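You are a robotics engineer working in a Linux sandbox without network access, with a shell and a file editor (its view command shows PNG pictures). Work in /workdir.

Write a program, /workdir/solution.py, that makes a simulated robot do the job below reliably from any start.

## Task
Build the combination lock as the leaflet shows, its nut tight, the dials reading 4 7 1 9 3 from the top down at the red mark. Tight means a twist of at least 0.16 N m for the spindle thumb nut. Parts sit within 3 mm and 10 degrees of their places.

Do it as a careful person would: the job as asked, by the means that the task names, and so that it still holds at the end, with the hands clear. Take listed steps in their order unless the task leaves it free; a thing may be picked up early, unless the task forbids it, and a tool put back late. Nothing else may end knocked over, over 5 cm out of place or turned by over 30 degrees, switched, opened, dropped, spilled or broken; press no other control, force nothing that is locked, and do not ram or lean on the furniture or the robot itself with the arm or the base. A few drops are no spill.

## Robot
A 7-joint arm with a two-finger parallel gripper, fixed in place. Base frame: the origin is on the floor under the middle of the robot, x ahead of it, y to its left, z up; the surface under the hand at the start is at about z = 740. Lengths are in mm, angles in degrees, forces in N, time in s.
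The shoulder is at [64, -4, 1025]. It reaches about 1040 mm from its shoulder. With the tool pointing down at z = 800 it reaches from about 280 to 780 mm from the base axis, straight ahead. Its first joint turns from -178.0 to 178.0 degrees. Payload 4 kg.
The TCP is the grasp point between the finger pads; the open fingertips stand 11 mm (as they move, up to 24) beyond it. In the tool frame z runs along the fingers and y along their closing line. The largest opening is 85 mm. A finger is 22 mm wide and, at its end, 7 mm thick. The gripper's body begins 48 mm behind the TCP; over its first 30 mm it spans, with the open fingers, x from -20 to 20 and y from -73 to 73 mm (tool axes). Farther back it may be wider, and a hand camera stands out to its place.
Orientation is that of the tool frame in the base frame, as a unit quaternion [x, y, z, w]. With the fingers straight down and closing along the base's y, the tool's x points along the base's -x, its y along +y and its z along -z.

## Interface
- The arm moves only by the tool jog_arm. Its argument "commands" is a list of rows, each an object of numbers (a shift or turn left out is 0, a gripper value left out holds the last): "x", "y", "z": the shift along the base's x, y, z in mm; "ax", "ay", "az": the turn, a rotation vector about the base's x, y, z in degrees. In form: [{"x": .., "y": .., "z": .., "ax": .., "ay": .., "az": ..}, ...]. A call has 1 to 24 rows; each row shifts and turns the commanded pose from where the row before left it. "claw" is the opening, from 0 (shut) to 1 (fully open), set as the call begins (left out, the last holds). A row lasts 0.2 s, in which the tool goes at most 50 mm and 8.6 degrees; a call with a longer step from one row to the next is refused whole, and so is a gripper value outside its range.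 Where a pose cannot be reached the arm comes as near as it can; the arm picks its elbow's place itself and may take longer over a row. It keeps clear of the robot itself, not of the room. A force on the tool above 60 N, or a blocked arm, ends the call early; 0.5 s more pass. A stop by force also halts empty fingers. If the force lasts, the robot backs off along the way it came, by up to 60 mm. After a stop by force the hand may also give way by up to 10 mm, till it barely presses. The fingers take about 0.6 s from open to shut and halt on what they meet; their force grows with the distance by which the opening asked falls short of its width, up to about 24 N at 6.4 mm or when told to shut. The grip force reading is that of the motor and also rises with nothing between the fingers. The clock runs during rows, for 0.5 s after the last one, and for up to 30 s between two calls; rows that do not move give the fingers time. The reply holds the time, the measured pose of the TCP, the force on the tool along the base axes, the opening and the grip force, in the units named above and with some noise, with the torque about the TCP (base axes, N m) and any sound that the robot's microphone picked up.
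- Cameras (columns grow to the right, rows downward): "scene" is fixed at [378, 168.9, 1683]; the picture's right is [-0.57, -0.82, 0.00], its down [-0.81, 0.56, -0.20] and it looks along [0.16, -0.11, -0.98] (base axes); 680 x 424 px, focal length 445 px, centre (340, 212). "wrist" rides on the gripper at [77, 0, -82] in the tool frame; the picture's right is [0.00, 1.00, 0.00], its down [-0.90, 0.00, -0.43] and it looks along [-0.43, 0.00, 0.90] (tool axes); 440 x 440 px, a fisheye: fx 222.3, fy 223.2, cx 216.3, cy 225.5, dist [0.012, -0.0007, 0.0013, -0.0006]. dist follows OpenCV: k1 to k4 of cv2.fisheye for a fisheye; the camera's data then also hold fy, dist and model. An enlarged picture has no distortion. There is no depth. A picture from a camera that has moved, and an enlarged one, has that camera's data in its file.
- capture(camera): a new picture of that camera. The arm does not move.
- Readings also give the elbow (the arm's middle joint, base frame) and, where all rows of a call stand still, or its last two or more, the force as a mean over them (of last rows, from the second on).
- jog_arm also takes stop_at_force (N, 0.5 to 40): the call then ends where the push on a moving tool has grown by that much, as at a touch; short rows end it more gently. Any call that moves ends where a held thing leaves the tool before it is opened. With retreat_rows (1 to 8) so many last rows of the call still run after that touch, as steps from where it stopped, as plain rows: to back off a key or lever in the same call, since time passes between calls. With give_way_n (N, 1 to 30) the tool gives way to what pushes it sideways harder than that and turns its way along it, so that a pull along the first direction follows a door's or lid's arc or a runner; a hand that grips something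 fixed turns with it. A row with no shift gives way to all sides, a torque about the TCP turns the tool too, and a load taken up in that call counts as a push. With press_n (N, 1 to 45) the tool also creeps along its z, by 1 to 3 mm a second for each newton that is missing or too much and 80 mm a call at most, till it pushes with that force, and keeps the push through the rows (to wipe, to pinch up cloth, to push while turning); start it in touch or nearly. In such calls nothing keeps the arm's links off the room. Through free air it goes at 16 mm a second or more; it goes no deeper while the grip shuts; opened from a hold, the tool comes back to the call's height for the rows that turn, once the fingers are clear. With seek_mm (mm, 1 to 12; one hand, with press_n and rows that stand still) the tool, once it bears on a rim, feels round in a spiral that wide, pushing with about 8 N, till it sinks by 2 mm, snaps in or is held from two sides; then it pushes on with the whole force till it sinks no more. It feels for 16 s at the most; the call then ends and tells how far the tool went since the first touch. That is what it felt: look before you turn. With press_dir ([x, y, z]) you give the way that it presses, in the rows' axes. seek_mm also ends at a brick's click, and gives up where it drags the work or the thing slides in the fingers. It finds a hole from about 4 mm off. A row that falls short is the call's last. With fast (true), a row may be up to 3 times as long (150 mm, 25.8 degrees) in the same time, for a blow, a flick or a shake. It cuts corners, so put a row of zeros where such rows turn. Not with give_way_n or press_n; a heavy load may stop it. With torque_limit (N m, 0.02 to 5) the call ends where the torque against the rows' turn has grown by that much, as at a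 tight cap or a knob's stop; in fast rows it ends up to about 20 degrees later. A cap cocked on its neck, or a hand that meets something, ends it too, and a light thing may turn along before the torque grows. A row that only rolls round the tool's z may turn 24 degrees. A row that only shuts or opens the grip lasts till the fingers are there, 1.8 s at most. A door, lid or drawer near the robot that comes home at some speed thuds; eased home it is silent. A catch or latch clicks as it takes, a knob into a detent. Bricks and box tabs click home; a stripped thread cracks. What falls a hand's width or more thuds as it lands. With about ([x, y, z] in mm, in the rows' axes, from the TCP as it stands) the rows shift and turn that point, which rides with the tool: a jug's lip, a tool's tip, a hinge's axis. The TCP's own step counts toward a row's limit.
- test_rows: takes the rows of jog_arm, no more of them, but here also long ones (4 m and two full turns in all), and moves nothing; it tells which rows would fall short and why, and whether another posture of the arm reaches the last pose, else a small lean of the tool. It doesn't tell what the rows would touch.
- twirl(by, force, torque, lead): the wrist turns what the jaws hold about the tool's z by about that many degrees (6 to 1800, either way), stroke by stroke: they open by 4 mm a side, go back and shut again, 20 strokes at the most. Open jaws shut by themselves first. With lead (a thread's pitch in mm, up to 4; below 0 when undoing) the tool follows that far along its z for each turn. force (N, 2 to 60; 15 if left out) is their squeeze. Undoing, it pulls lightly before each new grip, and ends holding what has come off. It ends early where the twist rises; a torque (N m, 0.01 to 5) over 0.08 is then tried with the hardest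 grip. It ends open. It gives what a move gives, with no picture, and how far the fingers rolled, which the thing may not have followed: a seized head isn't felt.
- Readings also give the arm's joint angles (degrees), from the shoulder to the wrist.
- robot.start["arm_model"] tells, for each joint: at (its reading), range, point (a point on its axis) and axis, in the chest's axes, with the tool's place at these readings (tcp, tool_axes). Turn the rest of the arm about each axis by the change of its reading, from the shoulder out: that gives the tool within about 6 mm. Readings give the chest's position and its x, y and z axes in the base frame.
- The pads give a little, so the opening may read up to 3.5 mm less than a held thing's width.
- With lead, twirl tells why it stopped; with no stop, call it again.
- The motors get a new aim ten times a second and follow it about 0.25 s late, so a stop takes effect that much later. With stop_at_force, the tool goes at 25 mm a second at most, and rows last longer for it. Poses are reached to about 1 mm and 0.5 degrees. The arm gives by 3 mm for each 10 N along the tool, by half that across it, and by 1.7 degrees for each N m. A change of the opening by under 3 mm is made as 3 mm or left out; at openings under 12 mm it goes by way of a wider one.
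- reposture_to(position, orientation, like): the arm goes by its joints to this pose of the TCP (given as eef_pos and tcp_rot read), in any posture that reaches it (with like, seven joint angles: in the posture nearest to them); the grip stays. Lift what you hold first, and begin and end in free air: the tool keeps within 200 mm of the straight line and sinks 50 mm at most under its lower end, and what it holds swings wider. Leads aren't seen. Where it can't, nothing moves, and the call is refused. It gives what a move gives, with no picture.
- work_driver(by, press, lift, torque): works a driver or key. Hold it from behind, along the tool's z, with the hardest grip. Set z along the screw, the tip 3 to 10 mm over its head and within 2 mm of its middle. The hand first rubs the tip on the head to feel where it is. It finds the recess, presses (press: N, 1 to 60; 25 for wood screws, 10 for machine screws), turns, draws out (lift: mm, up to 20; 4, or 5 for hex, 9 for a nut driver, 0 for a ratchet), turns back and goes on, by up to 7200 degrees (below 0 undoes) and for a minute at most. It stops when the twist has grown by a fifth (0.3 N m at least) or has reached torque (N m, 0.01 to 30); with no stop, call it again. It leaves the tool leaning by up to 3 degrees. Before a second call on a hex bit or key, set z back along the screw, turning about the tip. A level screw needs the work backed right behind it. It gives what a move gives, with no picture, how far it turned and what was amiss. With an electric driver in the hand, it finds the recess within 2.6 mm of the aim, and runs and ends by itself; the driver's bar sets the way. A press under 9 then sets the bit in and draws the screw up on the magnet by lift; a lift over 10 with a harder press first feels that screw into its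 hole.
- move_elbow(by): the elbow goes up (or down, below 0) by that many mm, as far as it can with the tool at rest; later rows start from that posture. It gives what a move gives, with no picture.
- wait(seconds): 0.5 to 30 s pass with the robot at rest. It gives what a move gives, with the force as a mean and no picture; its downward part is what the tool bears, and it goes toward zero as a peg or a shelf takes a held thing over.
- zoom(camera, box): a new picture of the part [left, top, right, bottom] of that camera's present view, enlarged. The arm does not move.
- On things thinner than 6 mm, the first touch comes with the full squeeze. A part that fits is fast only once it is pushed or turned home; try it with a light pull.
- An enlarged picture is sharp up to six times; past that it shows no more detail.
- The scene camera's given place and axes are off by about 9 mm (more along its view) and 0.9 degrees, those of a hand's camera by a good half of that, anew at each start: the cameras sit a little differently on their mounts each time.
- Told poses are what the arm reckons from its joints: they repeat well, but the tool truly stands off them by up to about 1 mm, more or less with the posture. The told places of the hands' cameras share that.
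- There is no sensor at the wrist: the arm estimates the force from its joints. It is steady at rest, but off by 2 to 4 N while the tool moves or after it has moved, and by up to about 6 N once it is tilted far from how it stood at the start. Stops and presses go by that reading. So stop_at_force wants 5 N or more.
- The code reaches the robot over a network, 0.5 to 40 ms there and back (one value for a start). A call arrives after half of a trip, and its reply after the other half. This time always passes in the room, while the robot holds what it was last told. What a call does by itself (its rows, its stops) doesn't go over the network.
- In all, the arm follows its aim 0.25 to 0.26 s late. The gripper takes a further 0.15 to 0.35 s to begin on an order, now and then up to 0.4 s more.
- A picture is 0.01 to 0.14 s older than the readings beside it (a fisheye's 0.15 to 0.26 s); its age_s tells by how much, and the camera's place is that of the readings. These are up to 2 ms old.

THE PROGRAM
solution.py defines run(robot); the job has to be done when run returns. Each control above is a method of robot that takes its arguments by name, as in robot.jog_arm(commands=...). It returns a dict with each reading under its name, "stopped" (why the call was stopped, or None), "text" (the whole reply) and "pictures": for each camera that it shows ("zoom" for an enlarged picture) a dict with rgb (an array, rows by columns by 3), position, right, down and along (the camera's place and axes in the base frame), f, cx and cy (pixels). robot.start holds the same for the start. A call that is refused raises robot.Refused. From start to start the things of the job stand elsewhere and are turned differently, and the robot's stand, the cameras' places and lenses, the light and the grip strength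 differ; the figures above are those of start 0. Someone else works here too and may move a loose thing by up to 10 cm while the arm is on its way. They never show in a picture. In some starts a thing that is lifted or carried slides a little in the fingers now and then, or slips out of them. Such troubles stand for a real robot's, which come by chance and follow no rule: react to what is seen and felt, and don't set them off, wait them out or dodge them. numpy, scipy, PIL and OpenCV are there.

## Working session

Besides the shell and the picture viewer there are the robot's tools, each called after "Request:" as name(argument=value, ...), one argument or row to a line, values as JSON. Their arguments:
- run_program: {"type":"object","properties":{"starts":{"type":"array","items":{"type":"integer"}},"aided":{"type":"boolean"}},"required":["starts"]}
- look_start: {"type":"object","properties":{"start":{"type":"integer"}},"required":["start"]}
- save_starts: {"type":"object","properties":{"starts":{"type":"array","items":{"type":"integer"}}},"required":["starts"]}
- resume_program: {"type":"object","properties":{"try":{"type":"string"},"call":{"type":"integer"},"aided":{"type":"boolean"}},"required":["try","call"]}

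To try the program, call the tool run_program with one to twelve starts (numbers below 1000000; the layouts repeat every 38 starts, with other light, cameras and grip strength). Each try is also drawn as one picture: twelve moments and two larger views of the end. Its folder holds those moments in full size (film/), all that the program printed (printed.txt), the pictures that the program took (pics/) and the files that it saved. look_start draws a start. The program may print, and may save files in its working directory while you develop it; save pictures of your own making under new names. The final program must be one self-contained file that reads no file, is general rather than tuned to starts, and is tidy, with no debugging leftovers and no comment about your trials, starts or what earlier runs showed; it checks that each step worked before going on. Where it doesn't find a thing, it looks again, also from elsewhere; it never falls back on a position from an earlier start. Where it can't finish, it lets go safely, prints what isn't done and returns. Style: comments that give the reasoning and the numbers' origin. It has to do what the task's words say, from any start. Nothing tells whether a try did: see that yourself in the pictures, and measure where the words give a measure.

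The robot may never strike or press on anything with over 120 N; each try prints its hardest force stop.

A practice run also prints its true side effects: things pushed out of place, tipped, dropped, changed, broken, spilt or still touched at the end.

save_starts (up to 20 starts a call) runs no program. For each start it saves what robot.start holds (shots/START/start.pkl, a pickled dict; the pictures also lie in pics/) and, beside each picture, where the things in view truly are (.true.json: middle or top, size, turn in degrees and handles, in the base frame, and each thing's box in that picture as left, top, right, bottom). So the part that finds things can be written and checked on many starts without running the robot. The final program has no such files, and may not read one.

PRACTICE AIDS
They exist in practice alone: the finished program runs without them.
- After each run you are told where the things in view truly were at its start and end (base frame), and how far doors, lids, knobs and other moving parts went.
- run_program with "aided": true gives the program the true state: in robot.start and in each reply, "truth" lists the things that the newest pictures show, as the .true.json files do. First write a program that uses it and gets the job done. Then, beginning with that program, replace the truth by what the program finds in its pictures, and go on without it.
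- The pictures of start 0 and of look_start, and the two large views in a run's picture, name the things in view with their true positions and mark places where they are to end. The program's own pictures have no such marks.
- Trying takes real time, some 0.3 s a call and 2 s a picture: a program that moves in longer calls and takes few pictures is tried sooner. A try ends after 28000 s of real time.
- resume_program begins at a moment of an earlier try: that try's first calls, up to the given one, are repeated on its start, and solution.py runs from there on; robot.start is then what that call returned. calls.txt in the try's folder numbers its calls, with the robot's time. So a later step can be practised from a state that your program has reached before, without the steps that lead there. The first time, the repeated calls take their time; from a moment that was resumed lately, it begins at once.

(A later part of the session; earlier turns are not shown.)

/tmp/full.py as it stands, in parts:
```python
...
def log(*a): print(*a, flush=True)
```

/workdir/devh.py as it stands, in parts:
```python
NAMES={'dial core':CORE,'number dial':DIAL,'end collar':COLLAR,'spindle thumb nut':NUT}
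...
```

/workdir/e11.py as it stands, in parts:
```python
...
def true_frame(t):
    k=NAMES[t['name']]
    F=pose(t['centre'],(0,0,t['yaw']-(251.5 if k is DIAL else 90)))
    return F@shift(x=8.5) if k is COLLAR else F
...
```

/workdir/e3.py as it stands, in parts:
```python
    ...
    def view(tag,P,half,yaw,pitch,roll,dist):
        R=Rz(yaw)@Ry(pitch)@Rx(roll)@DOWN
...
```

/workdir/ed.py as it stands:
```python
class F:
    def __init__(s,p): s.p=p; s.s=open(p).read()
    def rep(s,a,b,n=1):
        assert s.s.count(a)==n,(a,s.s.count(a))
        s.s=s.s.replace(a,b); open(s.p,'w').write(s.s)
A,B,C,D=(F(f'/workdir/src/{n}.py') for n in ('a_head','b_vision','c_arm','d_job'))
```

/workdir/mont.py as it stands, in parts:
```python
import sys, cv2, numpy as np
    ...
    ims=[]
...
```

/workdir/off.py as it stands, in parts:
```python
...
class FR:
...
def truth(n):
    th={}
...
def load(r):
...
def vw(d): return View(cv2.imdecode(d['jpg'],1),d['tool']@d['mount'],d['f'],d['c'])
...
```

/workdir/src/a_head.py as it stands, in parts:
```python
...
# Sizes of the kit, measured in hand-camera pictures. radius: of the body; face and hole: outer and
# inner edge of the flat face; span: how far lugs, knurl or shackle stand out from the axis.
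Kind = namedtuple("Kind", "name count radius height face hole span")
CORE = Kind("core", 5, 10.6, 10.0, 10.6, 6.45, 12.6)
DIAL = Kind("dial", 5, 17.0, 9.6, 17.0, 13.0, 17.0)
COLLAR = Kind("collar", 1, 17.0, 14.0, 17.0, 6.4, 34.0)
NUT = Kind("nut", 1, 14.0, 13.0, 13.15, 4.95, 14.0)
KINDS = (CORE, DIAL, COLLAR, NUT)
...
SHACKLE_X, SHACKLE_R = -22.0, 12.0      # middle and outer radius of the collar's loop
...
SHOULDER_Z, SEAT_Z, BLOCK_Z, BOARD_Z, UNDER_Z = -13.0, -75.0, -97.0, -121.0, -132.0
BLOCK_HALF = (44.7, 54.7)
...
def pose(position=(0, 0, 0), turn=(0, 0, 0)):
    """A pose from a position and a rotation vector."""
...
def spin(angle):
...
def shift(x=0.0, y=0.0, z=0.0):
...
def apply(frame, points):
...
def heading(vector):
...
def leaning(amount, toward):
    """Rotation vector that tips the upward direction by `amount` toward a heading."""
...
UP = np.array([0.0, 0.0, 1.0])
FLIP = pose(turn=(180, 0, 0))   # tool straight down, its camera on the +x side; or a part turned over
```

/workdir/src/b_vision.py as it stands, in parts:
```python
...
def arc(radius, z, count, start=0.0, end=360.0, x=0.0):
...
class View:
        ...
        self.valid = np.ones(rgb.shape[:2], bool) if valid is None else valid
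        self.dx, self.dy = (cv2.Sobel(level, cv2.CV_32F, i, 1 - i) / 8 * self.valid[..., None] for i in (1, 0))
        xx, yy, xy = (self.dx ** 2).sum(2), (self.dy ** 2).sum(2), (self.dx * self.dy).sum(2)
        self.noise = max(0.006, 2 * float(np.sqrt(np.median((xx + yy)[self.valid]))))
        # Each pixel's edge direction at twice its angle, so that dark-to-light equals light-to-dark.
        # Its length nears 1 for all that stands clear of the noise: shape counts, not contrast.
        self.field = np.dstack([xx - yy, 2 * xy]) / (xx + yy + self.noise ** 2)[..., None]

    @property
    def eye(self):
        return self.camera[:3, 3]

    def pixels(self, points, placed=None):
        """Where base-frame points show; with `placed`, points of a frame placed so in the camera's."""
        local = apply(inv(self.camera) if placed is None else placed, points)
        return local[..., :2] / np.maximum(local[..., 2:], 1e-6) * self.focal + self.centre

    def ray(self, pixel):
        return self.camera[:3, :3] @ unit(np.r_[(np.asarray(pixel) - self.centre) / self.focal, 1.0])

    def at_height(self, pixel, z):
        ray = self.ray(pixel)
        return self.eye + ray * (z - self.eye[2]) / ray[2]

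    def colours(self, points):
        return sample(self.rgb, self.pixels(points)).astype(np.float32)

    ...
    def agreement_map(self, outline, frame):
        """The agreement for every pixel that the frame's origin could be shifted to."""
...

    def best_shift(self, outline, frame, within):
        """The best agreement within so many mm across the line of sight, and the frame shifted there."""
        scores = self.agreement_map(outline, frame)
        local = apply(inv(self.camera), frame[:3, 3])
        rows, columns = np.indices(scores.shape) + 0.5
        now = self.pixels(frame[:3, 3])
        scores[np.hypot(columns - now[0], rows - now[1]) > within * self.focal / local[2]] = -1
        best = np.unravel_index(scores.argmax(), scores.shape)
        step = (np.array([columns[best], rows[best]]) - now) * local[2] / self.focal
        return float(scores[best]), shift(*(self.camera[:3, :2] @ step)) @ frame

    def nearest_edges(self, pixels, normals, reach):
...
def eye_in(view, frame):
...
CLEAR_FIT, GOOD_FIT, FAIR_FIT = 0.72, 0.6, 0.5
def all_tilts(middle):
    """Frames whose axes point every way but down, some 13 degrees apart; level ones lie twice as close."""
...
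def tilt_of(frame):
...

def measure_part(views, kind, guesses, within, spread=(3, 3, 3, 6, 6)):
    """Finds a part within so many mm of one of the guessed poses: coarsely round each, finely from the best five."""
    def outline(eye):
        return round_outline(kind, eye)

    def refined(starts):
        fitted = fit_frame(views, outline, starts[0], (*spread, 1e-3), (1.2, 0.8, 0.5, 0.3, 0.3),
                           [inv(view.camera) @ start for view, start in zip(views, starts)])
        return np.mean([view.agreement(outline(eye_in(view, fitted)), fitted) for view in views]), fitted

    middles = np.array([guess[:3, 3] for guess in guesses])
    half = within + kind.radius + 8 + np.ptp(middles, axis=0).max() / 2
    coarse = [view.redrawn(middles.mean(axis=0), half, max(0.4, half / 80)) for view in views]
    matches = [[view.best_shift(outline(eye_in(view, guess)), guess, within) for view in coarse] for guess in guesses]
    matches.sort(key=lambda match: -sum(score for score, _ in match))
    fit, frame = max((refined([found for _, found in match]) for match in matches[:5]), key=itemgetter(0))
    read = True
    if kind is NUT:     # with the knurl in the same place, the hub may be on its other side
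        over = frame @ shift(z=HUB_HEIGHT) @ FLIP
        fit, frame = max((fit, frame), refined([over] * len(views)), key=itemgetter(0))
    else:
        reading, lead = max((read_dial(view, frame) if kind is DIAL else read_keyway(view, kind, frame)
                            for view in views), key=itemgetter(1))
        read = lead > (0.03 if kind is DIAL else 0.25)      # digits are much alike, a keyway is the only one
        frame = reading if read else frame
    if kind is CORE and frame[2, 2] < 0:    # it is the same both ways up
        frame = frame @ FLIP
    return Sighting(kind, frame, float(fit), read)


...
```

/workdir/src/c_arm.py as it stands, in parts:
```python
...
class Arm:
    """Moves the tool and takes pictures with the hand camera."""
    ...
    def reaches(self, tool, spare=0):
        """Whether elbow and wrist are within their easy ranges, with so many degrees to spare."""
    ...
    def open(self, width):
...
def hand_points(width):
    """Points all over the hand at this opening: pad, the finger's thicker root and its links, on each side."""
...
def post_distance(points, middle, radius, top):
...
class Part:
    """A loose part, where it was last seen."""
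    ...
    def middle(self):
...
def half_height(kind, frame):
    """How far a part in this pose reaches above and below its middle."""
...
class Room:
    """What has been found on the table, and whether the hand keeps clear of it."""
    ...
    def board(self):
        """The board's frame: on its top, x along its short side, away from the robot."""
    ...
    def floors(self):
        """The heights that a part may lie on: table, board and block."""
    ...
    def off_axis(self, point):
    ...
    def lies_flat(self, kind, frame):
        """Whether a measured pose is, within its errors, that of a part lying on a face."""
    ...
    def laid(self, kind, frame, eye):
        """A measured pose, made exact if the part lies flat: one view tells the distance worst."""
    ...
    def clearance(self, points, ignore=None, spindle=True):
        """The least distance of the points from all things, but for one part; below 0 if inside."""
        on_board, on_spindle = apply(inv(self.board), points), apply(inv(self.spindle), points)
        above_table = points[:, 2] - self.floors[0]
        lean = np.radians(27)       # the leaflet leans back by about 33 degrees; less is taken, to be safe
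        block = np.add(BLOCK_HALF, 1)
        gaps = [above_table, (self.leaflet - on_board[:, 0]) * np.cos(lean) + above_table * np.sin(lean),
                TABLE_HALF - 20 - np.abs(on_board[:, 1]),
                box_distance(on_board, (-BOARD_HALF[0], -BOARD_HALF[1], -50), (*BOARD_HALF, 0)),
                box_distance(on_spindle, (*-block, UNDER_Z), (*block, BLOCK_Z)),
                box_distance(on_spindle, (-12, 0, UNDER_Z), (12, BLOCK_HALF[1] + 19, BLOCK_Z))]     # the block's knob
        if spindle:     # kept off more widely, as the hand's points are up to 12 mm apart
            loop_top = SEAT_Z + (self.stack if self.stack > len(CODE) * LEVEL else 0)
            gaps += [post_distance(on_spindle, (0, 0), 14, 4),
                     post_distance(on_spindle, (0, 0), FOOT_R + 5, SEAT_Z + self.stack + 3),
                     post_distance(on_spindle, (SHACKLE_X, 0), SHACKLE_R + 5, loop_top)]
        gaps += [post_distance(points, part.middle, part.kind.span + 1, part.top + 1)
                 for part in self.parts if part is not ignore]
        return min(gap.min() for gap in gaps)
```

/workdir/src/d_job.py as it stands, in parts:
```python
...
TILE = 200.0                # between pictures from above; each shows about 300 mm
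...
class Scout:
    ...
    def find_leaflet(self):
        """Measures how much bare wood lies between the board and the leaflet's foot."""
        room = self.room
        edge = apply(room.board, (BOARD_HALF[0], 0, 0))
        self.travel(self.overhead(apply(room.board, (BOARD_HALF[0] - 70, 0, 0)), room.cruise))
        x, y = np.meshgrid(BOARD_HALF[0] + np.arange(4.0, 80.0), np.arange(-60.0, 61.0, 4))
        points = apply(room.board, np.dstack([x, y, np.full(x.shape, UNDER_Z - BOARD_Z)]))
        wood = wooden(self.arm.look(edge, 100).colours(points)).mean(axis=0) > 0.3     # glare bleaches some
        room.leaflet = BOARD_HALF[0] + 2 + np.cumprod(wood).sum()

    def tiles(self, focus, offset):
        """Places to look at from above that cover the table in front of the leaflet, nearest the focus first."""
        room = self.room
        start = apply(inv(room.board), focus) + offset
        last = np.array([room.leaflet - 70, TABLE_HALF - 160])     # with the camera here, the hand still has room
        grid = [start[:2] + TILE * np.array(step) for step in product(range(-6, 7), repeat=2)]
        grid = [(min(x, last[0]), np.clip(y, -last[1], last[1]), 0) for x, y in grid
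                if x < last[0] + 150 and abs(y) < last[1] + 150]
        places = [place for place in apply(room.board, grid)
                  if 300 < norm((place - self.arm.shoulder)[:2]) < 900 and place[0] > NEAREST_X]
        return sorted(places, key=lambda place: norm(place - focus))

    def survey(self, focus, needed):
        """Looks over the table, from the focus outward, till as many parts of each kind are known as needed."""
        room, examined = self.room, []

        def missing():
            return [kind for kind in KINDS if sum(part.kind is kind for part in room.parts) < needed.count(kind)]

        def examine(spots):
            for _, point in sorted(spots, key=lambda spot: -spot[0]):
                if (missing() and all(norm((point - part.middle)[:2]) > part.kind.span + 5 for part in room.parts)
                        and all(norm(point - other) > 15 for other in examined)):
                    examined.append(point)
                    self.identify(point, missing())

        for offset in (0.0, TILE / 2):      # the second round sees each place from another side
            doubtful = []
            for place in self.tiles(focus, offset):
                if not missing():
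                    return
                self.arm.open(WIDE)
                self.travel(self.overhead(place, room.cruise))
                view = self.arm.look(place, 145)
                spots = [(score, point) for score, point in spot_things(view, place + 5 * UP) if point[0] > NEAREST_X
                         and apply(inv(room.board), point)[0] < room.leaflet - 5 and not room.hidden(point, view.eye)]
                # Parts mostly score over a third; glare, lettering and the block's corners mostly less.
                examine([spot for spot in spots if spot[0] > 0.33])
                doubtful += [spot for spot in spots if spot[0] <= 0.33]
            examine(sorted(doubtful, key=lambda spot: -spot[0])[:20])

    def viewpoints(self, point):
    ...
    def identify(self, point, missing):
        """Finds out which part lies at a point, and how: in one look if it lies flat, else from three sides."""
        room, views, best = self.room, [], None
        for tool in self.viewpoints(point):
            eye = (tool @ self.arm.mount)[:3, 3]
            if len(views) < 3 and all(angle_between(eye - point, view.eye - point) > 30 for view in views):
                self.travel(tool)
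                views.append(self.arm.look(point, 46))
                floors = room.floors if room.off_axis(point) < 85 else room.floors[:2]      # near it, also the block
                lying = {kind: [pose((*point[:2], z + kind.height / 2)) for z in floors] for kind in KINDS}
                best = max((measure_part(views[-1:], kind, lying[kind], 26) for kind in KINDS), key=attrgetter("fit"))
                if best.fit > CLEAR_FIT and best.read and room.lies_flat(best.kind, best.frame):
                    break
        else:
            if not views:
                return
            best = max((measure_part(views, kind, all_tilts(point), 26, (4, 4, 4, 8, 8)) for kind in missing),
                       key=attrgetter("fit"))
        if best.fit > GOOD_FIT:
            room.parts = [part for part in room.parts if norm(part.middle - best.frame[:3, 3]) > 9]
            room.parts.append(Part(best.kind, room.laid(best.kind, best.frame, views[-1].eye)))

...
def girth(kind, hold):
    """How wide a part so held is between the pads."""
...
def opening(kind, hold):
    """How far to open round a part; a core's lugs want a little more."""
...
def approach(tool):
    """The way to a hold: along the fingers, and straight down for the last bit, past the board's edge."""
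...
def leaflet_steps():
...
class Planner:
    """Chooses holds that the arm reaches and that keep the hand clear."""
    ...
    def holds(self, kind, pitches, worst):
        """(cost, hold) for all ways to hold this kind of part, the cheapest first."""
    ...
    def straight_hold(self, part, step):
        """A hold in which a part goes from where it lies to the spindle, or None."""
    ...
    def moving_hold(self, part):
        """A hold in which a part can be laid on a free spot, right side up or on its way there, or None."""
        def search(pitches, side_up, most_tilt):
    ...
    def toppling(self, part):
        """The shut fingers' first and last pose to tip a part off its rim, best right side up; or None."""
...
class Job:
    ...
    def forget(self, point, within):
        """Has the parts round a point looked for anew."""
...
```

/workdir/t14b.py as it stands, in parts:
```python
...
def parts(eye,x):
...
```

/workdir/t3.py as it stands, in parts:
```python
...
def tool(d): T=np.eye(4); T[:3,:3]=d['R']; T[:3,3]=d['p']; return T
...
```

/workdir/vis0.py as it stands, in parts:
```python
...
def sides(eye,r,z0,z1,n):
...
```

View /tmp/a.png

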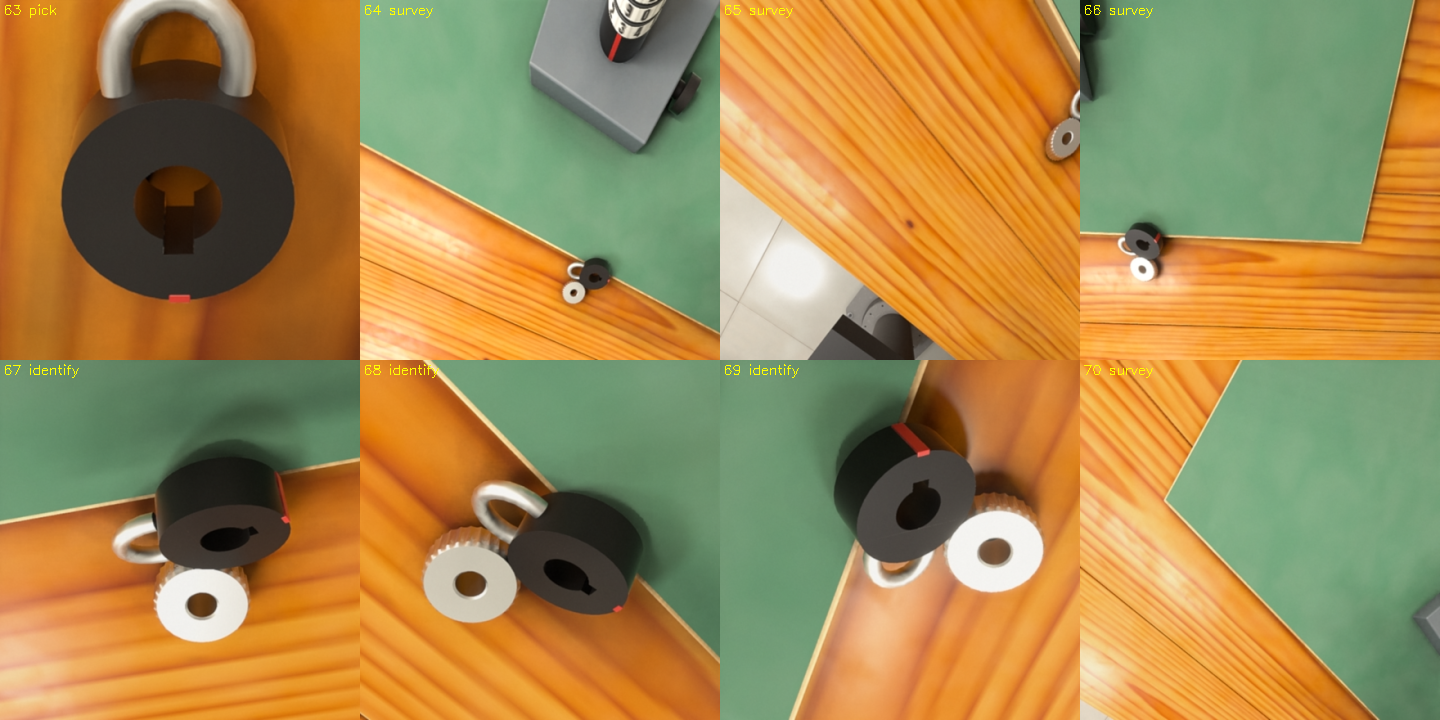

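```bash
cd /workdir && cat > /tmp/ed3.py <<'EOF'
exec(open('/workdir/ed.py').read())
B.rep('''    def best_shift(self, outline, frame, within):
        """The best agreement within so many mm across the line of sight, and the frame shifted there."""
        scores = self.agreement_map(outline, frame)
        local = apply(inv(self.camera), frame[:3, 3])
        rows, columns = np.indices(scores.shape) + 0.5
        now = self.pixels(frame[:3, 3])
        scores[np.hypot(columns - now[0], rows - now[1]) > within * self.focal / local[2]] = -1
        best = np.unravel_index(scores.argmax(), scores.shape)
        step = (np.array([columns[best], rows[best]]) - now) * local[2] / self.focal
        return float(scores[best]), shift(*(self.camera[:3, :2] @ step)) @ frame
''','''    def best_shift(self, outline, frame, within, taken=()):
        """The best agreement within so many mm across the line of sight, and the frame shifted there.

        Places less than a core's radius from the points `taken` are passed over.
        """
        scores = self.agreement_map(outline, frame)
        grain = apply(inv(self.camera), frame[:3, 3])[2] / self.focal
        grid = np.dstack(np.indices(scores.shape)[::-1]) + 0.5
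        steps = (grid - self.pixels(frame[:3, 3])) * grain
        scores[norm(steps, axis=2) > within] = -1
        for point in taken:
            scores[norm(grid - self.pixels(point), axis=2) * grain < CORE.radius] = -1
        best = np.unravel_index(scores.argmax(), scores.shape)
        return float(scores[best]), shift(*(self.camera[:3, :2] @ steps[best])) @ frame
''')
B.rep('''def measure_part(views, kind, guesses, within, spread=(3, 3, 3, 6, 6)):''',
'''def measure_part(views, kind, guesses, within, spread=(3, 3, 3, 6, 6), taken=()):''')
B.rep('''    matches = [[view.best_shift(outline(eye_in(view, guess)), guess, within) for view in coarse] for guess in guesses]
''','''    matches = [[view.best_shift(outline(eye_in(view, guess)), guess, within, taken) for view in coarse]
               for guess in guesses]
''')
A.rep('''# inner edge of the flat face; span: how far lugs, knurl or shackle stand out from the axis.''',
'''# inner edge of the flat face; span: how far lugs, knurl or loop stand out from the axis.''')
C.rep('''    @property
    def top(self):
        return self.middle[2] + half_height(self.kind, self.frame)
''','''    @property
    def posts(self):
        """(middle, radius) of upright posts that enclose the part."""
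        if self.kind is COLLAR:
            return [(self.middle, COLLAR.radius), (apply(self.frame, (SHACKLE_X, 0, 0)), SHACKLE_R)]
        return [(self.middle, self.kind.span)]

    def distance(self, points):
        half = half_height(self.kind, self.frame)
        return min(post_distance(points, middle, radius, middle[2] + half).min() for middle, radius in self.posts)
''')
C.rep('''        gaps += [post_distance(points, part.middle, part.kind.span + 1, part.top + 1)
                 for part in self.parts if part is not ignore]
        return min(gap.min() for gap in gaps)''','''        gaps += [part.distance(points) - 1 for part in self.parts if part is not ignore]
        return min(gap.min() for gap in gaps)''')
D.rep('''        room, examined = self.room, []

        def missing():
            return [kind for kind in KINDS if sum(part.kind is kind for part in room.parts) < needed.count(kind)]

        def examine(spots):
            for _, point in sorted(spots, key=lambda spot: -spot[0]):
                if (missing() and all(norm((point - part.middle)[:2]) > part.kind.span + 5 for part in room.parts)
                        and all(norm(point - other) > 15 for other in examined)):
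                    examined.append(point)
                    self.identify(point, missing())

        for offset in (0.0, TILE / 2):      # the second round sees each place from another side
            doubtful = []
            for place in self.tiles(focus, offset):
''','''        room = self.room

        def missing():
            return [kind for kind in KINDS if sum(part.kind is kind for part in room.parts) < needed.count(kind)]

        def unexplained(point):
            underneath = np.array([[*point[:2], room.floors[0]]])
            return (all(norm(point - other) > 15 for other in exhausted)
                    and (again or all(part.distance(underneath) > 3 for part in room.parts)))

        def examine(spots):
            for _, point in sorted(spots, key=itemgetter(0), reverse=True):
                while missing() and unexplained(point):     # what is found first may be a neighbour
                    if not self.identify(point, missing()):
                        exhausted.append(point)

        # The second round sees each place from another side, and also looks right beside the known parts.
        for again in (False, True):
            exhausted, doubtful = [], []
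            for place in self.tiles(focus, again * TILE / 2):
''')
D.rep('''            examine(sorted(doubtful, key=lambda spot: -spot[0])[:20])
''','''            examine(sorted(doubtful, key=itemgetter(0))[-20:])
''')
D.rep('''        """Finds out which part lies at a point, and how: in one look if it lies flat, else from three sides."""
        room, views, best = self.room, [], None
''','''        """Notes a part not yet known at a point, if there is one: in one look if it lies flat, else in three."""
        room, views = self.room, []
        taken = [middle for part in room.parts for middle, _ in part.posts if norm(middle - point) < 70]

        def best_of(kinds, seen_in, guesses):
            return max((measure_part(seen_in, kind, guesses(kind), 26, spread, taken) for kind in kinds),
                       key=attrgetter("fit"))

''')
EOF
sed -n '/def identify/,/def inspection_poses/p' src/d_job.py
```

```text
    def identify(self, point, missing):
        """Finds out which part lies at a point, and how: in one look if it lies flat, else from three sides."""
        room, views, best = self.room, [], None
        for tool in self.viewpoints(point):
            eye = (tool @ self.arm.mount)[:3, 3]
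            if len(views) < 3 and all(angle_between(eye - point, view.eye - point) > 30 for view in views):
                self.travel(tool)
                views.append(self.arm.look(point, 46))
                floors = room.floors if room.off_axis(point) < 85 else room.floors[:2]      # near it, also the block
                lying = {kind: [pose((*point[:2], z + kind.height / 2)) for z in floors] for kind in KINDS}
                best = max((measure_part(views[-1:], kind, lying[kind], 26) for kind in KINDS), key=attrgetter("fit"))
                if best.fit > CLEAR_FIT and best.read and room.lies_flat(best.kind, best.frame):
                    break
        else:
            if not views:
                return
            best = max((measure_part(views, kind, all_tilts(point), 26, (4, 4, 4, 8, 8)) for kind in missing),
                       key=attrgetter("fit"))
        if best.fit > GOOD_FIT:
            room.parts = [part for part in room.parts if norm(part.middle - best.frame[:3, 3]) > 9]
            room.parts.append(Part(best.kind, room.laid(best.kind, best.frame, views[-1].eye)))

    def inspection_poses(self):
```

```bash
cd /workdir && python - <<'EOF'
s=open('/tmp/ed3.py').read()
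s=s[:s.index("D.rep('''        \"\"\"Finds out which part lies")]
s+='''
D.rep(\'\'\'        """Finds out which part lies at a point, and how: in one look if it lies flat, else from three sides."""
        room, views, best = self.room, [], None
\'\'\',\'\'\'        """Looks for a new part at a point: once if it lies flat, else from three sides. True if there is one."""
        room, views = self.room, []
        floors = room.floors if room.off_axis(point) < 85 else room.floors[:2]      # near the spindle, also the block
        lying = {kind: [pose((*point[:2], z + kind.height / 2)) for z in floors] for kind in KINDS}
        known = [middle for part in room.parts for middle, _ in part.posts if norm(middle - point) < 70]
\'\'\')
D.rep(\'\'\'                floors = room.floors if room.off_axis(point) < 85 else room.floors[:2]      # near it, also the block
                lying = {kind: [pose((*point[:2], z + kind.height / 2)) for z in floors] for kind in KINDS}
                best = max((measure_part(views[-1:], kind, lying[kind], 26) for kind in KINDS), key=attrgetter("fit"))
\'\'\',\'\'\'                best = max((measure_part(views[-1:], kind, lying[kind], 26, taken=known) for kind in KINDS),
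                           key=attrgetter("fit"))
\'\'\')
D.rep(\'\'\'                return
            best = max((measure_part(views, kind, all_tilts(point), 26, (4, 4, 4, 8, 8)) for kind in missing),
                       key=attrgetter("fit"))
        if best.fit > GOOD_FIT:
            room.parts = [part for part in room.parts if norm(part.middle - best.frame[:3, 3]) > 9]
            room.parts.append(Part(best.kind, room.laid(best.kind, best.frame, views[-1].eye)))
\'\'\',\'\'\'                return False
            best = max((measure_part(views, kind, all_tilts(point), 26, (4, 4, 4, 8, 8), known) for kind in missing),
                       key=attrgetter("fit"))
        part = Part(best.kind, room.laid(best.kind, best.frame, views[-1].eye))
        if best.fit < GOOD_FIT or any(norm(part.middle - middle) < DIAL.height for middle in known):
            return False
        room.parts.append(part)
        return True
\'\'\')
D.rep(\'\'\'                    self.lost_near = self.arm.tool[:3, 3]
                    self.on_spindle\'\'\',\'\'\'                    self.forget(self.arm.tool[:3, 3], 140)      # in falling it may have knocked others about
                    self.on_spindle\'\'\')
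D.rep(\'\'\'if norm(part.middle - point) > within]\'\'\',\'\'\'if norm((part.middle - point)[:2]) > within]\'\'\')
'''
open('/tmp/ed3.py','w').write(s)
EOF
python /tmp/ed3.py && cat > t19.py <<'EOF'
exec(open('off.py').read())
D=load('runs/024_start42'); end=D[-1]
arm=Arm(FR(4)); room=Room(end['spindle']); room.leaflet=end['leaflet']; room.stack=50
views=[vw(D[i]) for i in (67,68,69)]; P=D[67]['P']
nut=Part(NUT,pose((475.2,151.4,745.9))); room.parts=[nut]
for v in views: print([(k.name,round(measure_part([v],k,[pose((*P[:2],z+k.height/2)) for z in room.floors[:2]],26,taken=[nut.middle]).fit,2)) for k in KINDS])
for k in KINDS:
    s=measure_part(views,k,all_tilts(P),26,(4,4,4,8,8),[nut.middle]); print(k.name,round(s.fit,2),s.read,s.frame[:3,3],tilt_of(s.frame))
    if k is COLLAR: col=Part(k,s.frame)
room.parts.append(col); pl=Planner(arm,room)
print('with nut',pl.moving_hold(col)); print('nut',pl.moving_hold(nut))
room.parts=[col]; print('alone',pl.moving_hold(col))
known=[nut.middle]+[m for m,_ in col.posts]
for Q in (P,nut.middle+9*UP):
  for k in KINDS:
    s=measure_part(views,k,all_tilts(Q),26,(4,4,4,8,8),known); print('all masked',k.name,round(s.fit,2))
EOF
python t19.py; cat t16.py | head -60
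```

```text
[('core', 0.28), ('dial', 0.42), ('collar', 0.39), ('nut', 0.35)]
[('core', 0.37), ('dial', 0.38), ('collar', 0.32), ('nut', 0.49)]
[('core', 0.27), ('dial', 0.33), ('collar', 0.32), ('nut', 0.37)]
core 0.24 False [495.31 149.51 752.1 ] 55.68775887384049
dial 0.35 False [506.78 141.61 755.12] 19.46835104964173
collar 0.86 True [504.52 141.8  754.74] 29.843675831568397
nut 0.39 True [503.47 142.96 755.76] 16.87734906973611
with nut [[ 0.    0.87 -0.5   7.3 ]
 [ 1.   -0.   -0.    8.5 ]
 [-0.   -0.5  -0.87 19.92]
 [ 0.    0.    0.    1.  ]]
nut None
alone [[ 0.    0.87 -0.5   7.3 ]
 [ 1.   -0.   -0.    8.5 ]
 [-0.   -0.5  -0.87 19.92]
 [ 0.    0.    0.    1.  ]]
all masked core 0.25
all masked dial 0.21
all masked collar 0.08
all masked nut 0.18
all masked core 0.24
all masked dial 0.21
all masked collar 0.16
all masked nut 0.2
exec(open('off.py').read())
rng=np.random.default_rng(0)
for n in (0,7,11,13,15):
    a=Arm(FR(n)); T=truth(n)
    S=[t for t in T if t['name']=='lock spindle']
    c=np.array(S[0]['centre'][:2])+[0,8] if S else {1:(660,170),5:(610,170),15:(660,270)}[n]
    room=Room(pose((*c,872),(0,0,180))); room.leaflet=178
    room.parts=[Part(NAMES[t['name']],true_frame(t)) for t in T if t['name'] in NAMES]
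    pl=Planner(a,room)
    for p in room.parts[::2]+[q for q in room.parts if q.kind in (COLLAR,NUT)]:
        F=p.frame.copy(); t0=time.time(); out=''
        if p.kind is not CORE:
            p.frame=F@spin(rng.uniform(0,360))@FLIP; h=pl.moving_hold(p)
            out+='flip '+('None' if h is None else f'{tilt_of(pl.resting_pose(p.kind,h,p.middle,p)@h):.0f}')
        p.frame=pose(F[:3,3]+UP*(p.kind.radius-p.kind.height/2),leaning(90,rng.uniform(0,360))); s=pl.toppling(p)
        if s is None: h=pl.moving_hold(p); out+=' rim: no topple, hold '+('None' if h is None else f'{tilt_of(pl.resting_pose(p.kind,h,p.middle,p)@h):.0f}')
        else: out+=f' topple side {-np.sign((s[1]-s[0])[:3,3]@p.frame[:3,2])} lean {tilt_of(s[0]@FLIP):.0f}'
        print(n,p.kind.name,F[:3,3].round(),out,f'{time.time()-t0:.1f}s'); p.frame=F
```

```bash
cd /workdir && nproc && cat > t20.py <<'EOF'
exec(open('off.py').read())
import sys,collections,multiprocessing as mp
def scene(n):
    a=Arm(FR(n)); T=truth(n)
    S=[t for t in T if t['name']=='lock spindle']
    c=np.array(S[0]['centre'][:2])+[0,8] if S else {1:(660,170),5:(610,170),15:(660,270)}[n]
    room=Room(pose((*c,872),(0,0,180))); room.leaflet=178
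    room.parts=[Part(NAMES[t['name']],true_frame(t)) for t in T if t['name'] in NAMES]
    return a,room
def body(p):
    k=p.kind; pts=np.vstack([arc(k.radius,z,24)[:,:3] for z in (-k.height/2,0,k.height/2)]+([arc(12,0,10,90,270,-22)[:,:3]] if k is COLLAR else []))
    return apply(p.frame,pts)
CASES=['touch part','touch block','touch edge','lean edge','lean part','on block','lean block','rim block','rim edge','rim part']
def make(seed):
    rng=np.random.default_rng(seed); case=CASES[seed%len(CASES)]
    for _ in range(300):
        n=int(rng.integers(20)); a,room=scene(n); steps=list(leaflet_steps()); k=int(rng.integers(12))
        for s in steps[:k]:
            c=[p for p in room.parts if p.kind is s.kind]
            if c: room.parts.remove(min(c,key=lambda p:room.off_axis(p.middle)))
            room.stack=s.seat+s.kind.height-SEAT_Z
        step=steps[k]; kind=step.kind; c=[p for p in room.parts if p.kind is kind]
        if not c: continue
        room.parts.remove(min(c,key=lambda p:room.off_axis(p.middle)))
        h=rng.uniform(0,360); d=np.array([np.cos(np.radians(h)),np.sin(np.radians(h)),0]); r=kind.span if kind is CORE else kind.radius; hh=kind.height/2
        own=spin(rng.uniform(0,360))@(FLIP if rng.random()<.35 and kind is not CORE else np.eye(4))
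        if 'part' in case:
            if not room.parts: continue
            o=room.parts[rng.integers(len(room.parts))]
            if not room.lies_flat(o.kind,o.frame): continue
            floor=o.middle[2]-o.kind.height/2; wall=np.r_[o.middle[:2],floor]+d*(o.kind.span if o.kind is CORE else o.kind.radius); H=o.kind.height
        elif 'edge' in case:
            wall=apply(room.board,(-150,rng.uniform(-200,200),-11)); d=-room.board[:3,0]; H=11
        else:
            q=int(rng.integers(4)); d=np.array([(1,0,0),(0,1,0),(-1,0,0),(0,-1,0)][q],float); t=np.array([-d[1],d[0],0])
            wall=apply(room.spindle,d*np.r_[BLOCK_HALF,0]+t*rng.uniform(-40,40)+BOARD_Z*UP); d=room.spindle[:3,:3]@d; H=24
        if case=='on block':
            P=np.r_[rng.uniform(-40,40),rng.uniform(-50,50),BLOCK_Z+hh]
            if norm(P[:2])<17+r: continue
            F=pose(apply(room.spindle,P))@own
        elif case.startswith('touch'): F=pose(wall+d*(r+rng.uniform(0,6))+hh*UP)@own
        elif case.startswith('rim'): F=pose(wall+d*(r+rng.uniform(1,8))+kind.radius*UP,leaning(90,rng.uniform(0,360)))@own
        else:
            lo=np.degrees(np.arcsin(min(H/(2*r),1))); hi=np.degrees(np.arcsin(min(H/(1.1*r),1)))
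            t=rng.uniform(lo,min(hi,75)) if lo<75 else rng.uniform(65,80); tr=np.radians(t)
            foot=wall+d*min(H/np.tan(tr),2*r*np.cos(tr)); F=pose(foot,leaning(t,heading(d)))@shift(*(-d*r+hh*UP))@own
        if kind is CORE and F[2,2]<0: F=F@FLIP
        p=Part(kind,F); B=body(p); loc=apply(inv(room.board),F[:3,3])
        if room.clearance(B,spindle=False)<-3.5 or apply(inv(room.board),B)[:,0].max()>175: continue
        if 'part' in case and (abs(loc[0])<150)!=(wall[2]>745): continue
        if case=='on block' and norm(apply(inv(room.spindle),B)[:,:2],axis=1).min()<16: continue
        room.parts.append(p); return case,a,room,step,p
def trial(seed):
    case,a,room,step,p=make(seed); pl=Planner(a,room); t0=time.time()
    if pl.straight_hold(p,step) is not None: out='straight'
    elif pl.toppling(p): out='topple'
    elif pl.moving_hold(p) is not None: out='move'
    else:
        out='NONE'
        near=[o for o in room.parts if o is not p and norm(o.middle-p.middle)<o.kind.span+p.kind.span+20]
        if any(pl.moving_hold(o) is not None for o in near): out='neighbour'
        elif hasattr(pl,'nudging') and pl.nudging(p): out='nudge'
    return seed,case,out,p.kind.name,p.middle.round().tolist(),round(tilt_of(p.frame)),apply(inv(room.spindle),p.middle).round().tolist(),time.time()-t0
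if __name__=='__main__':
    R=mp.Pool().map(trial,range(int(sys.argv[1])),1)
    for c in CASES: print(c,dict(collections.Counter(r[2] for r in R if r[1]==c)),f'{max(r[-1] for r in R if r[1]==c):.0f}s')
    for r in [r for r in R if r[2]=='NONE'][:45]: print(r[:-1])
EOF
OMP_NUM_THREADS=1 timeout 570 python t20.py 300
```

```text
2
touch part {'move': 8, 'straight': 21, 'neighbour': 1} 1s
touch block {'straight': 6, 'NONE': 13, 'move': 10, 'neighbour': 1} 1s
touch edge {'straight': 14, 'move': 15, 'neighbour': 1} 3s
lean edge {'move': 30} 1s
lean part {'move': 29, 'neighbour': 1} 1s
on block {'move': 7, 'straight': 14, 'NONE': 9} 2s
lean block {'move': 21, 'neighbour': 1, 'NONE': 8} 1s
rim block {'topple': 21, 'NONE': 9} 1s
rim edge {'topple': 30} 0s
rim part {'topple': 29, 'neighbour': 1} 2s
(11, 'touch block', 'NONE', 'dial', [694.0, 98.0, 756.0], 180, [-34.0, 72.0, -116.0])
(21, 'touch block', 'NONE', 'dial', [648.0, 46.0, 756.0], 180, [-38.0, 74.0, -116.0])
(27, 'rim block', 'NONE', 'core', [633.0, 52.0, 762.0], 90, [-23.0, 68.0, -110.0])
(36, 'lean block', 'NONE', 'core', [709.0, 283.0, 764.0], 74, [1.0, -63.0, -108.0])
(47, 'rim block', 'NONE', 'core', [600.0, 184.0, 762.0], 90, [60.0, -14.0, -110.0])
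(51, 'touch block', 'NONE', 'nut', [733.0, 294.0, 758.0], 180, [-23.0, -74.0, -114.0])
(57, 'rim block', 'NONE', 'core', [633.0, 99.0, 762.0], 90, [27.0, 71.0, -110.0])
(67, 'rim block', 'NONE', 'core', [720.0, 265.0, 762.0], 90, [-60.0, 5.0, -110.0])
(95, 'on block', 'NONE', 'core', [637.0, 92.0, 780.0], 0, [-27.0, 28.0, -92.0])
(96, 'lean block', 'NONE', 'core', [595.0, 383.0, 765.0], 73, [15.0, -63.0, -107.0])
(97, 'rim block', 'NONE', 'core', [719.0, 190.0, 762.0], 90, [-59.0, -20.0, -110.0])
(105, 'on block', 'NONE', 'core', [602.0, 140.0, 780.0], 0, [8.0, 30.0, -92.0])
(115, 'on block', 'NONE', 'core', [640.0, 127.0, 780.0], 0, [-30.0, -7.0, -92.0])
(121, 'touch block', 'NONE', 'dial', [598.0, 211.0, 756.0], 0, [62.0, 9.0, -116.0])
(127, 'rim block', 'NONE', 'core', [675.0, 277.0, 762.0], 90, [-65.0, -7.0, -110.0])
(135, 'on block', 'NONE', 'core', [577.0, 220.0, 780.0], 0, [33.0, 0.0, -92.0])
(146, 'lean block', 'NONE', 'dial', [583.0, 152.0, 767.0], 132, [27.0, 68.0, -105.0])
(151, 'touch block', 'NONE', 'dial', [672.0, 118.0, 756.0], 0, [-62.0, 2.0, -116.0])
(167, 'rim block', 'NONE', 'core', [656.0, 339.0, 762.0], 90, [4.0, -69.0, -110.0])
(171, 'touch block', 'NONE', 'dial', [724.0, 274.0, 756.0], 180, [-64.0, -4.0, -116.0])
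(185, 'on block', 'NONE', 'core', [648.0, 190.0, 780.0], 0, [-38.0, -20.0, -92.0])
(191, 'touch block', 'NONE', 'nut', [600.0, 155.0, 758.0], 0, [60.0, 15.0, -114.0])
(195, 'on block', 'NONE', 'core', [637.0, 155.0, 780.0], 0, [-27.0, 15.0, -92.0])
(196, 'lean block', 'NONE', 'collar', [670.0, 131.0, 768.0], 47, [-60.0, 39.0, -104.0])
(201, 'touch block', 'NONE', 'nut', [608.0, 240.0, 758.0], 0, [2.0, -70.0, -114.0])
(206, 'lean block', 'NONE', 'collar', [641.0, 334.0, 769.0], 110, [-31.0, -64.0, -103.0])
(226, 'lean block', 'NONE', 'core', [663.0, 189.0, 765.0], 74, [-53.0, 31.0, -107.0])
(231, 'touch block', 'NONE', 'core', [599.0, 226.0, 756.0], 0, [61.0, -6.0, -116.0])
(235, 'on block', 'NONE', 'dial', [635.0, 192.0, 780.0], 0, [-25.0, 28.0, -92.0])
(241, 'touch block', 'NONE', 'core', [608.0, 188.0, 756.0], 0, [2.0, -68.0, -116.0])
(246, 'lean block', 'NONE', 'dial', [662.0, 97.0, 769.0], 70, [-52.0, 23.0, -103.0])
(251, 'touch block', 'NONE', 'core', [602.0, 190.0, 756.0], 0, [58.0, -20.0, -116.0])
(261, 'touch block', 'NONE', 'core', [589.0, 289.0, 756.0], 0, [21.0, -69.0, -116.0])
(265, 'on block', 'NONE', 'dial', [647.0, 126.0, 780.0], 0, [-37.0, -6.0, -92.0])
(266, 'lean block', 'NONE', 'core', [763.0, 207.0, 765.0], 73, [-53.0, 13.0, -107.0])
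(267, 'rim block', 'NONE', 'core', [681.0, 148.0, 762.0], 90, [-21.0, 72.0, -110.0])
(277, 'rim block', 'NONE', 'core', [672.0, 280.0, 762.0], 90, [-62.0, -10.0, -110.0])
(285, 'on block', 'NONE', 'core', [630.0, 91.0, 780.0], 0, [-20.0, 29.0, -92.0])
(291, 'touch block', 'NONE', 'core', [625.0, 101.0, 756.0], 0, [35.0, 69.0, -116.0])
```

```bash
cd /workdir && python - <<'EOF'
import glob,re,pickle,numpy as np
for f in sorted(glob.glob('runs/0[12]*/log.txt')):
    L=open(f).read().split('\n')
    try: sp=pickle.load(open(f.replace('log.txt','data.pkl'),'rb'))[-1]['spindle'][:3,3]
    except Exception: continue
    last=None
    for i,l in enumerate(L):
        if l.startswith('choose'): last=l
        if 'RAISED Slipped' in l and 'RAISED Slipped' not in L[i-1]:
            at=np.array([float(x) for x in re.search(r' at \[(.*?)\]',l)[1].split()])
            nxt=[m for m in L[i+1:i+200] if m.strip().startswith('see#') and float(re.search(r'fit (\S+)',m)[1])>0.62 and last and m.split('] ')[1].split()[0] in last]
            m=re.search(r'\] (\w+) \[(.*?)\] tilt (\S+)',nxt[0]) if nxt else None
            P=np.array([float(x) for x in m[2].split()]) if m else None
            print(f[5:-8],l.split()[0],'slip rel',(at-sp).round(),'->',m and (m[1],(P-sp).round().tolist(),m[3],round(np.linalg.norm((P-at)[:2]))))
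EOF
```

```text
015_start0 pick slip rel [ -20. -106.  -69.] -> None
018_start3 pick slip rel [ 74. 180. -66.] -> None
018_start4 put_on slip rel [-185.   -5.   55.] -> None
018_start5 put_on slip rel [ -3. -86.  55.] -> None
021_start0 pick slip rel [-63. 173. -67.] -> ('core', [-63.0, 173.0, -116.0], '1.1', 0)
021_start12 put_on slip rel [ 38. 159.  54.] -> ('core', [42.0, 165.0, -117.0], '0.9', 8)
021_start17 pick slip rel [-207. -138.  -79.] -> ('dial', [-206.0, -139.0, -126.0], '0.8', 1)
021_start17 put_on slip rel [-105.  -50.   41.] -> ('nut', [-108.0, -51.0, -115.0], '1.4', 3)
021_start53 pick slip rel [-175. -157.  -74.] -> ('dial', [-161.0, -163.0, -121.0], '23.7', 16)
022_start0 set_down slip rel [-133.  248.  -67.] -> ('core', [90.0, 55.0, -116.0], '0.9', 295)
022_start0 put_on slip rel [ 72. -60.  55.] -> ('core', [91.0, -77.0, -116.0], '0.9', 25)
022_start23 set_down slip rel [-124.  -53.  -62.] -> ('nut', [-119.0, -55.0, -114.0], '0.2', 5)
024_start41 put_on slip rel [ 61. 105.  31.] -> ('core', [64.0, 107.0, -117.0], '0.6', 4)
024_start41 put_on slip rel [ -80. -206.   56.] -> ('dial', [-84.0, -238.0, -116.0], '0.4', 33)
024_start42 put_on slip rel [-151.   -5.   55.] -> None
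024_start56 pick slip rel [-70. 200. -68.] -> ('core', [-71.0, 200.0, -116.0], '0.7', 0)
024_start60 put_on slip rel [  72. -129.   55.] -> ('dial', [81.0, -142.0, -116.0], '0.4', 16)
024_start9 set_down slip rel [ -92. -109.  -85.] -> None
```

```bash
cd /workdir && cat > t21.py <<'EOF'
from t20 import *
for seed in (95,105,115,135,185,235,265,121,151,191,201,231,241,251,11,47,36,246):
    case,a,room,step,p=make(seed); pl=Planner(a,room); best=[]
    for cost,h in pl.holds(p.kind,(0,10,-10,20,-20,30,-30,38,-38,45,-45),50):
        if p.frame[2,2]<0: h=h@FLIP
        tool=p.frame@inv(h); way=approach(tool)
        pts=hand_points(opening(p.kind,h)); allp=np.vstack([apply(q,pts) for q in way[::2]]+[apply(tool,hand_points(girth(p.kind,h)))])
        g=room.clearance(allp,ignore=p); best.append((g,all(a.reaches(q) for q in way[::2]),round(np.degrees(np.arctan2(-h[0,2],abs(h[2,2])))),allp,tool))
    best.sort(key=lambda b:-b[0]); ok=[b for b in best if b[1]]
    def worst(b):
        i=min(range(0,len(b[3])),key=lambda i:room.clearance(b[3][i:i+1],ignore=p)); return apply(inv(b[4]),b[3][i]).round().tolist(),apply(inv(room.spindle),b[3][i]).round().tolist()
    print(seed,case,p.kind.name,apply(inv(room.spindle),p.middle).round(),'stack',room.stack,'any',round(best[0][0],1),best[0][1:3],'reachable',(round(ok[0][0],1),ok[0][2],worst(ok[0])) if ok else None)
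EOF
OMP_NUM_THREADS=1 timeout 570 python t21.py
```

```text
95 on block core [-27.  28. -92.] stack 29.6 any -1.6 (True, -45) reachable (np.float64(-1.6), -45, ([11.0, 11.0, 24.0], [-33.0, 11.0, -79.0]))
105 on block core [  8.  30. -92.] stack 29.6 any -2.9 (True, 10) reachable (np.float64(-2.9), 10, ([-11.0, 11.0, 24.0], [14.0, 13.0, -91.0]))
115 on block core [-30.  -7. -92.] stack 19.6 any -7.5 (True, 0) reachable (np.float64(-7.5), 0, ([11.0, -11.0, 24.0], [-27.0, 8.0, -95.0]))
135 on block core [ 33.   0. -92.] stack 29.6 any -0.6 (True, -10) reachable (np.float64(-0.6), -10, ([11.0, -11.0, 24.0], [19.0, -10.0, -91.0]))
185 on block core [-38. -20. -92.] stack 9.599999999999994 any 0.3 (True, 0) reachable (np.float64(0.3), 0, ([-11.0, 11.0, 24.0], [-39.0, -4.0, -95.0]))
235 on block dial [-25.  28. -92.] stack 20.0 any -2.0 (True, 10) reachable (np.float64(-2.0), 10, ([-11.0, 17.0, 23.0], [-4.0, 20.0, -91.0]))
265 on block dial [-37.  -6. -92.] stack 20.0 any -0.2 (True, 10) reachable (np.float64(-0.2), 10, ([-11.0, 17.0, 23.0], [-30.0, 15.0, -91.0]))
121 touch block dial [  62.    9. -116.] stack 30.0 any 1.8 (False, -45) reachable (np.float64(0.0), -38, ([11.0, -25.0, 23.0], [46.0, -15.0, -105.0]))
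151 touch block dial [ -62.    2. -116.] stack 30.0 any 0.5 (True, 10) reachable (np.float64(0.5), 10, ([-64.0, 0.0, -81.0], [-14.0, 5.0, -3.0]))
191 touch block nut [  60.   15. -114.] stack 64.0 any 0.6 (False, 45) reachable (np.float64(-1.2), 10, ([-64.0, 12.0, -81.0], [13.0, 3.0, -3.0]))
201 touch block nut [   2.  -70. -114.] stack 64.0 any -1.7 (False, -45) reachable (np.float64(-1.9), 10, ([-13.0, 28.0, 11.0], [-25.0, -54.0, -102.0]))
231 touch block core [  61.   -6. -116.] stack 29.6 any 0.8 (False, -45) reachable (np.float64(-0.4), 10, ([-64.0, -12.0, -81.0], [13.0, 5.0, -2.0]))
241 touch block core [   2.  -68. -116.] stack 9.599999999999994 any -3.3 (True, -45) reachable (np.float64(-3.3), -45, ([11.0, -18.0, 24.0], [-16.0, -52.0, -103.0]))
251 touch block core [  58.  -20. -116.] stack 29.6 any -2.0 (False, 45) reachable (np.float64(-2.0), 10, ([-13.0, 25.0, 11.0], [44.0, -44.0, -102.0]))
11 touch block dial [ -34.   72. -116.] stack 10.0 any -1.2 (True, 0) reachable (np.float64(-1.2), 0, ([-11.0, 21.0, 23.0], [-11.0, 72.0, -119.0]))
47 rim block core [  60.  -14. -110.] stack 39.6 any -18.8 (False, 30) reachable (np.float64(-19.1), -45, ([20.0, -38.0, -14.0], [3.0, -1.0, -96.0]))
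36 lean block core [   1.  -63. -108.] stack 9.599999999999994 any 2.9 (False, -45) reachable (np.float64(-5.8), -45, ([11.0, -25.0, 23.0], [16.0, -83.0, -127.0]))
246 lean block dial [ -52.   23. -103.] stack 20.0 any 3.0 (False, 38) reachable None
```

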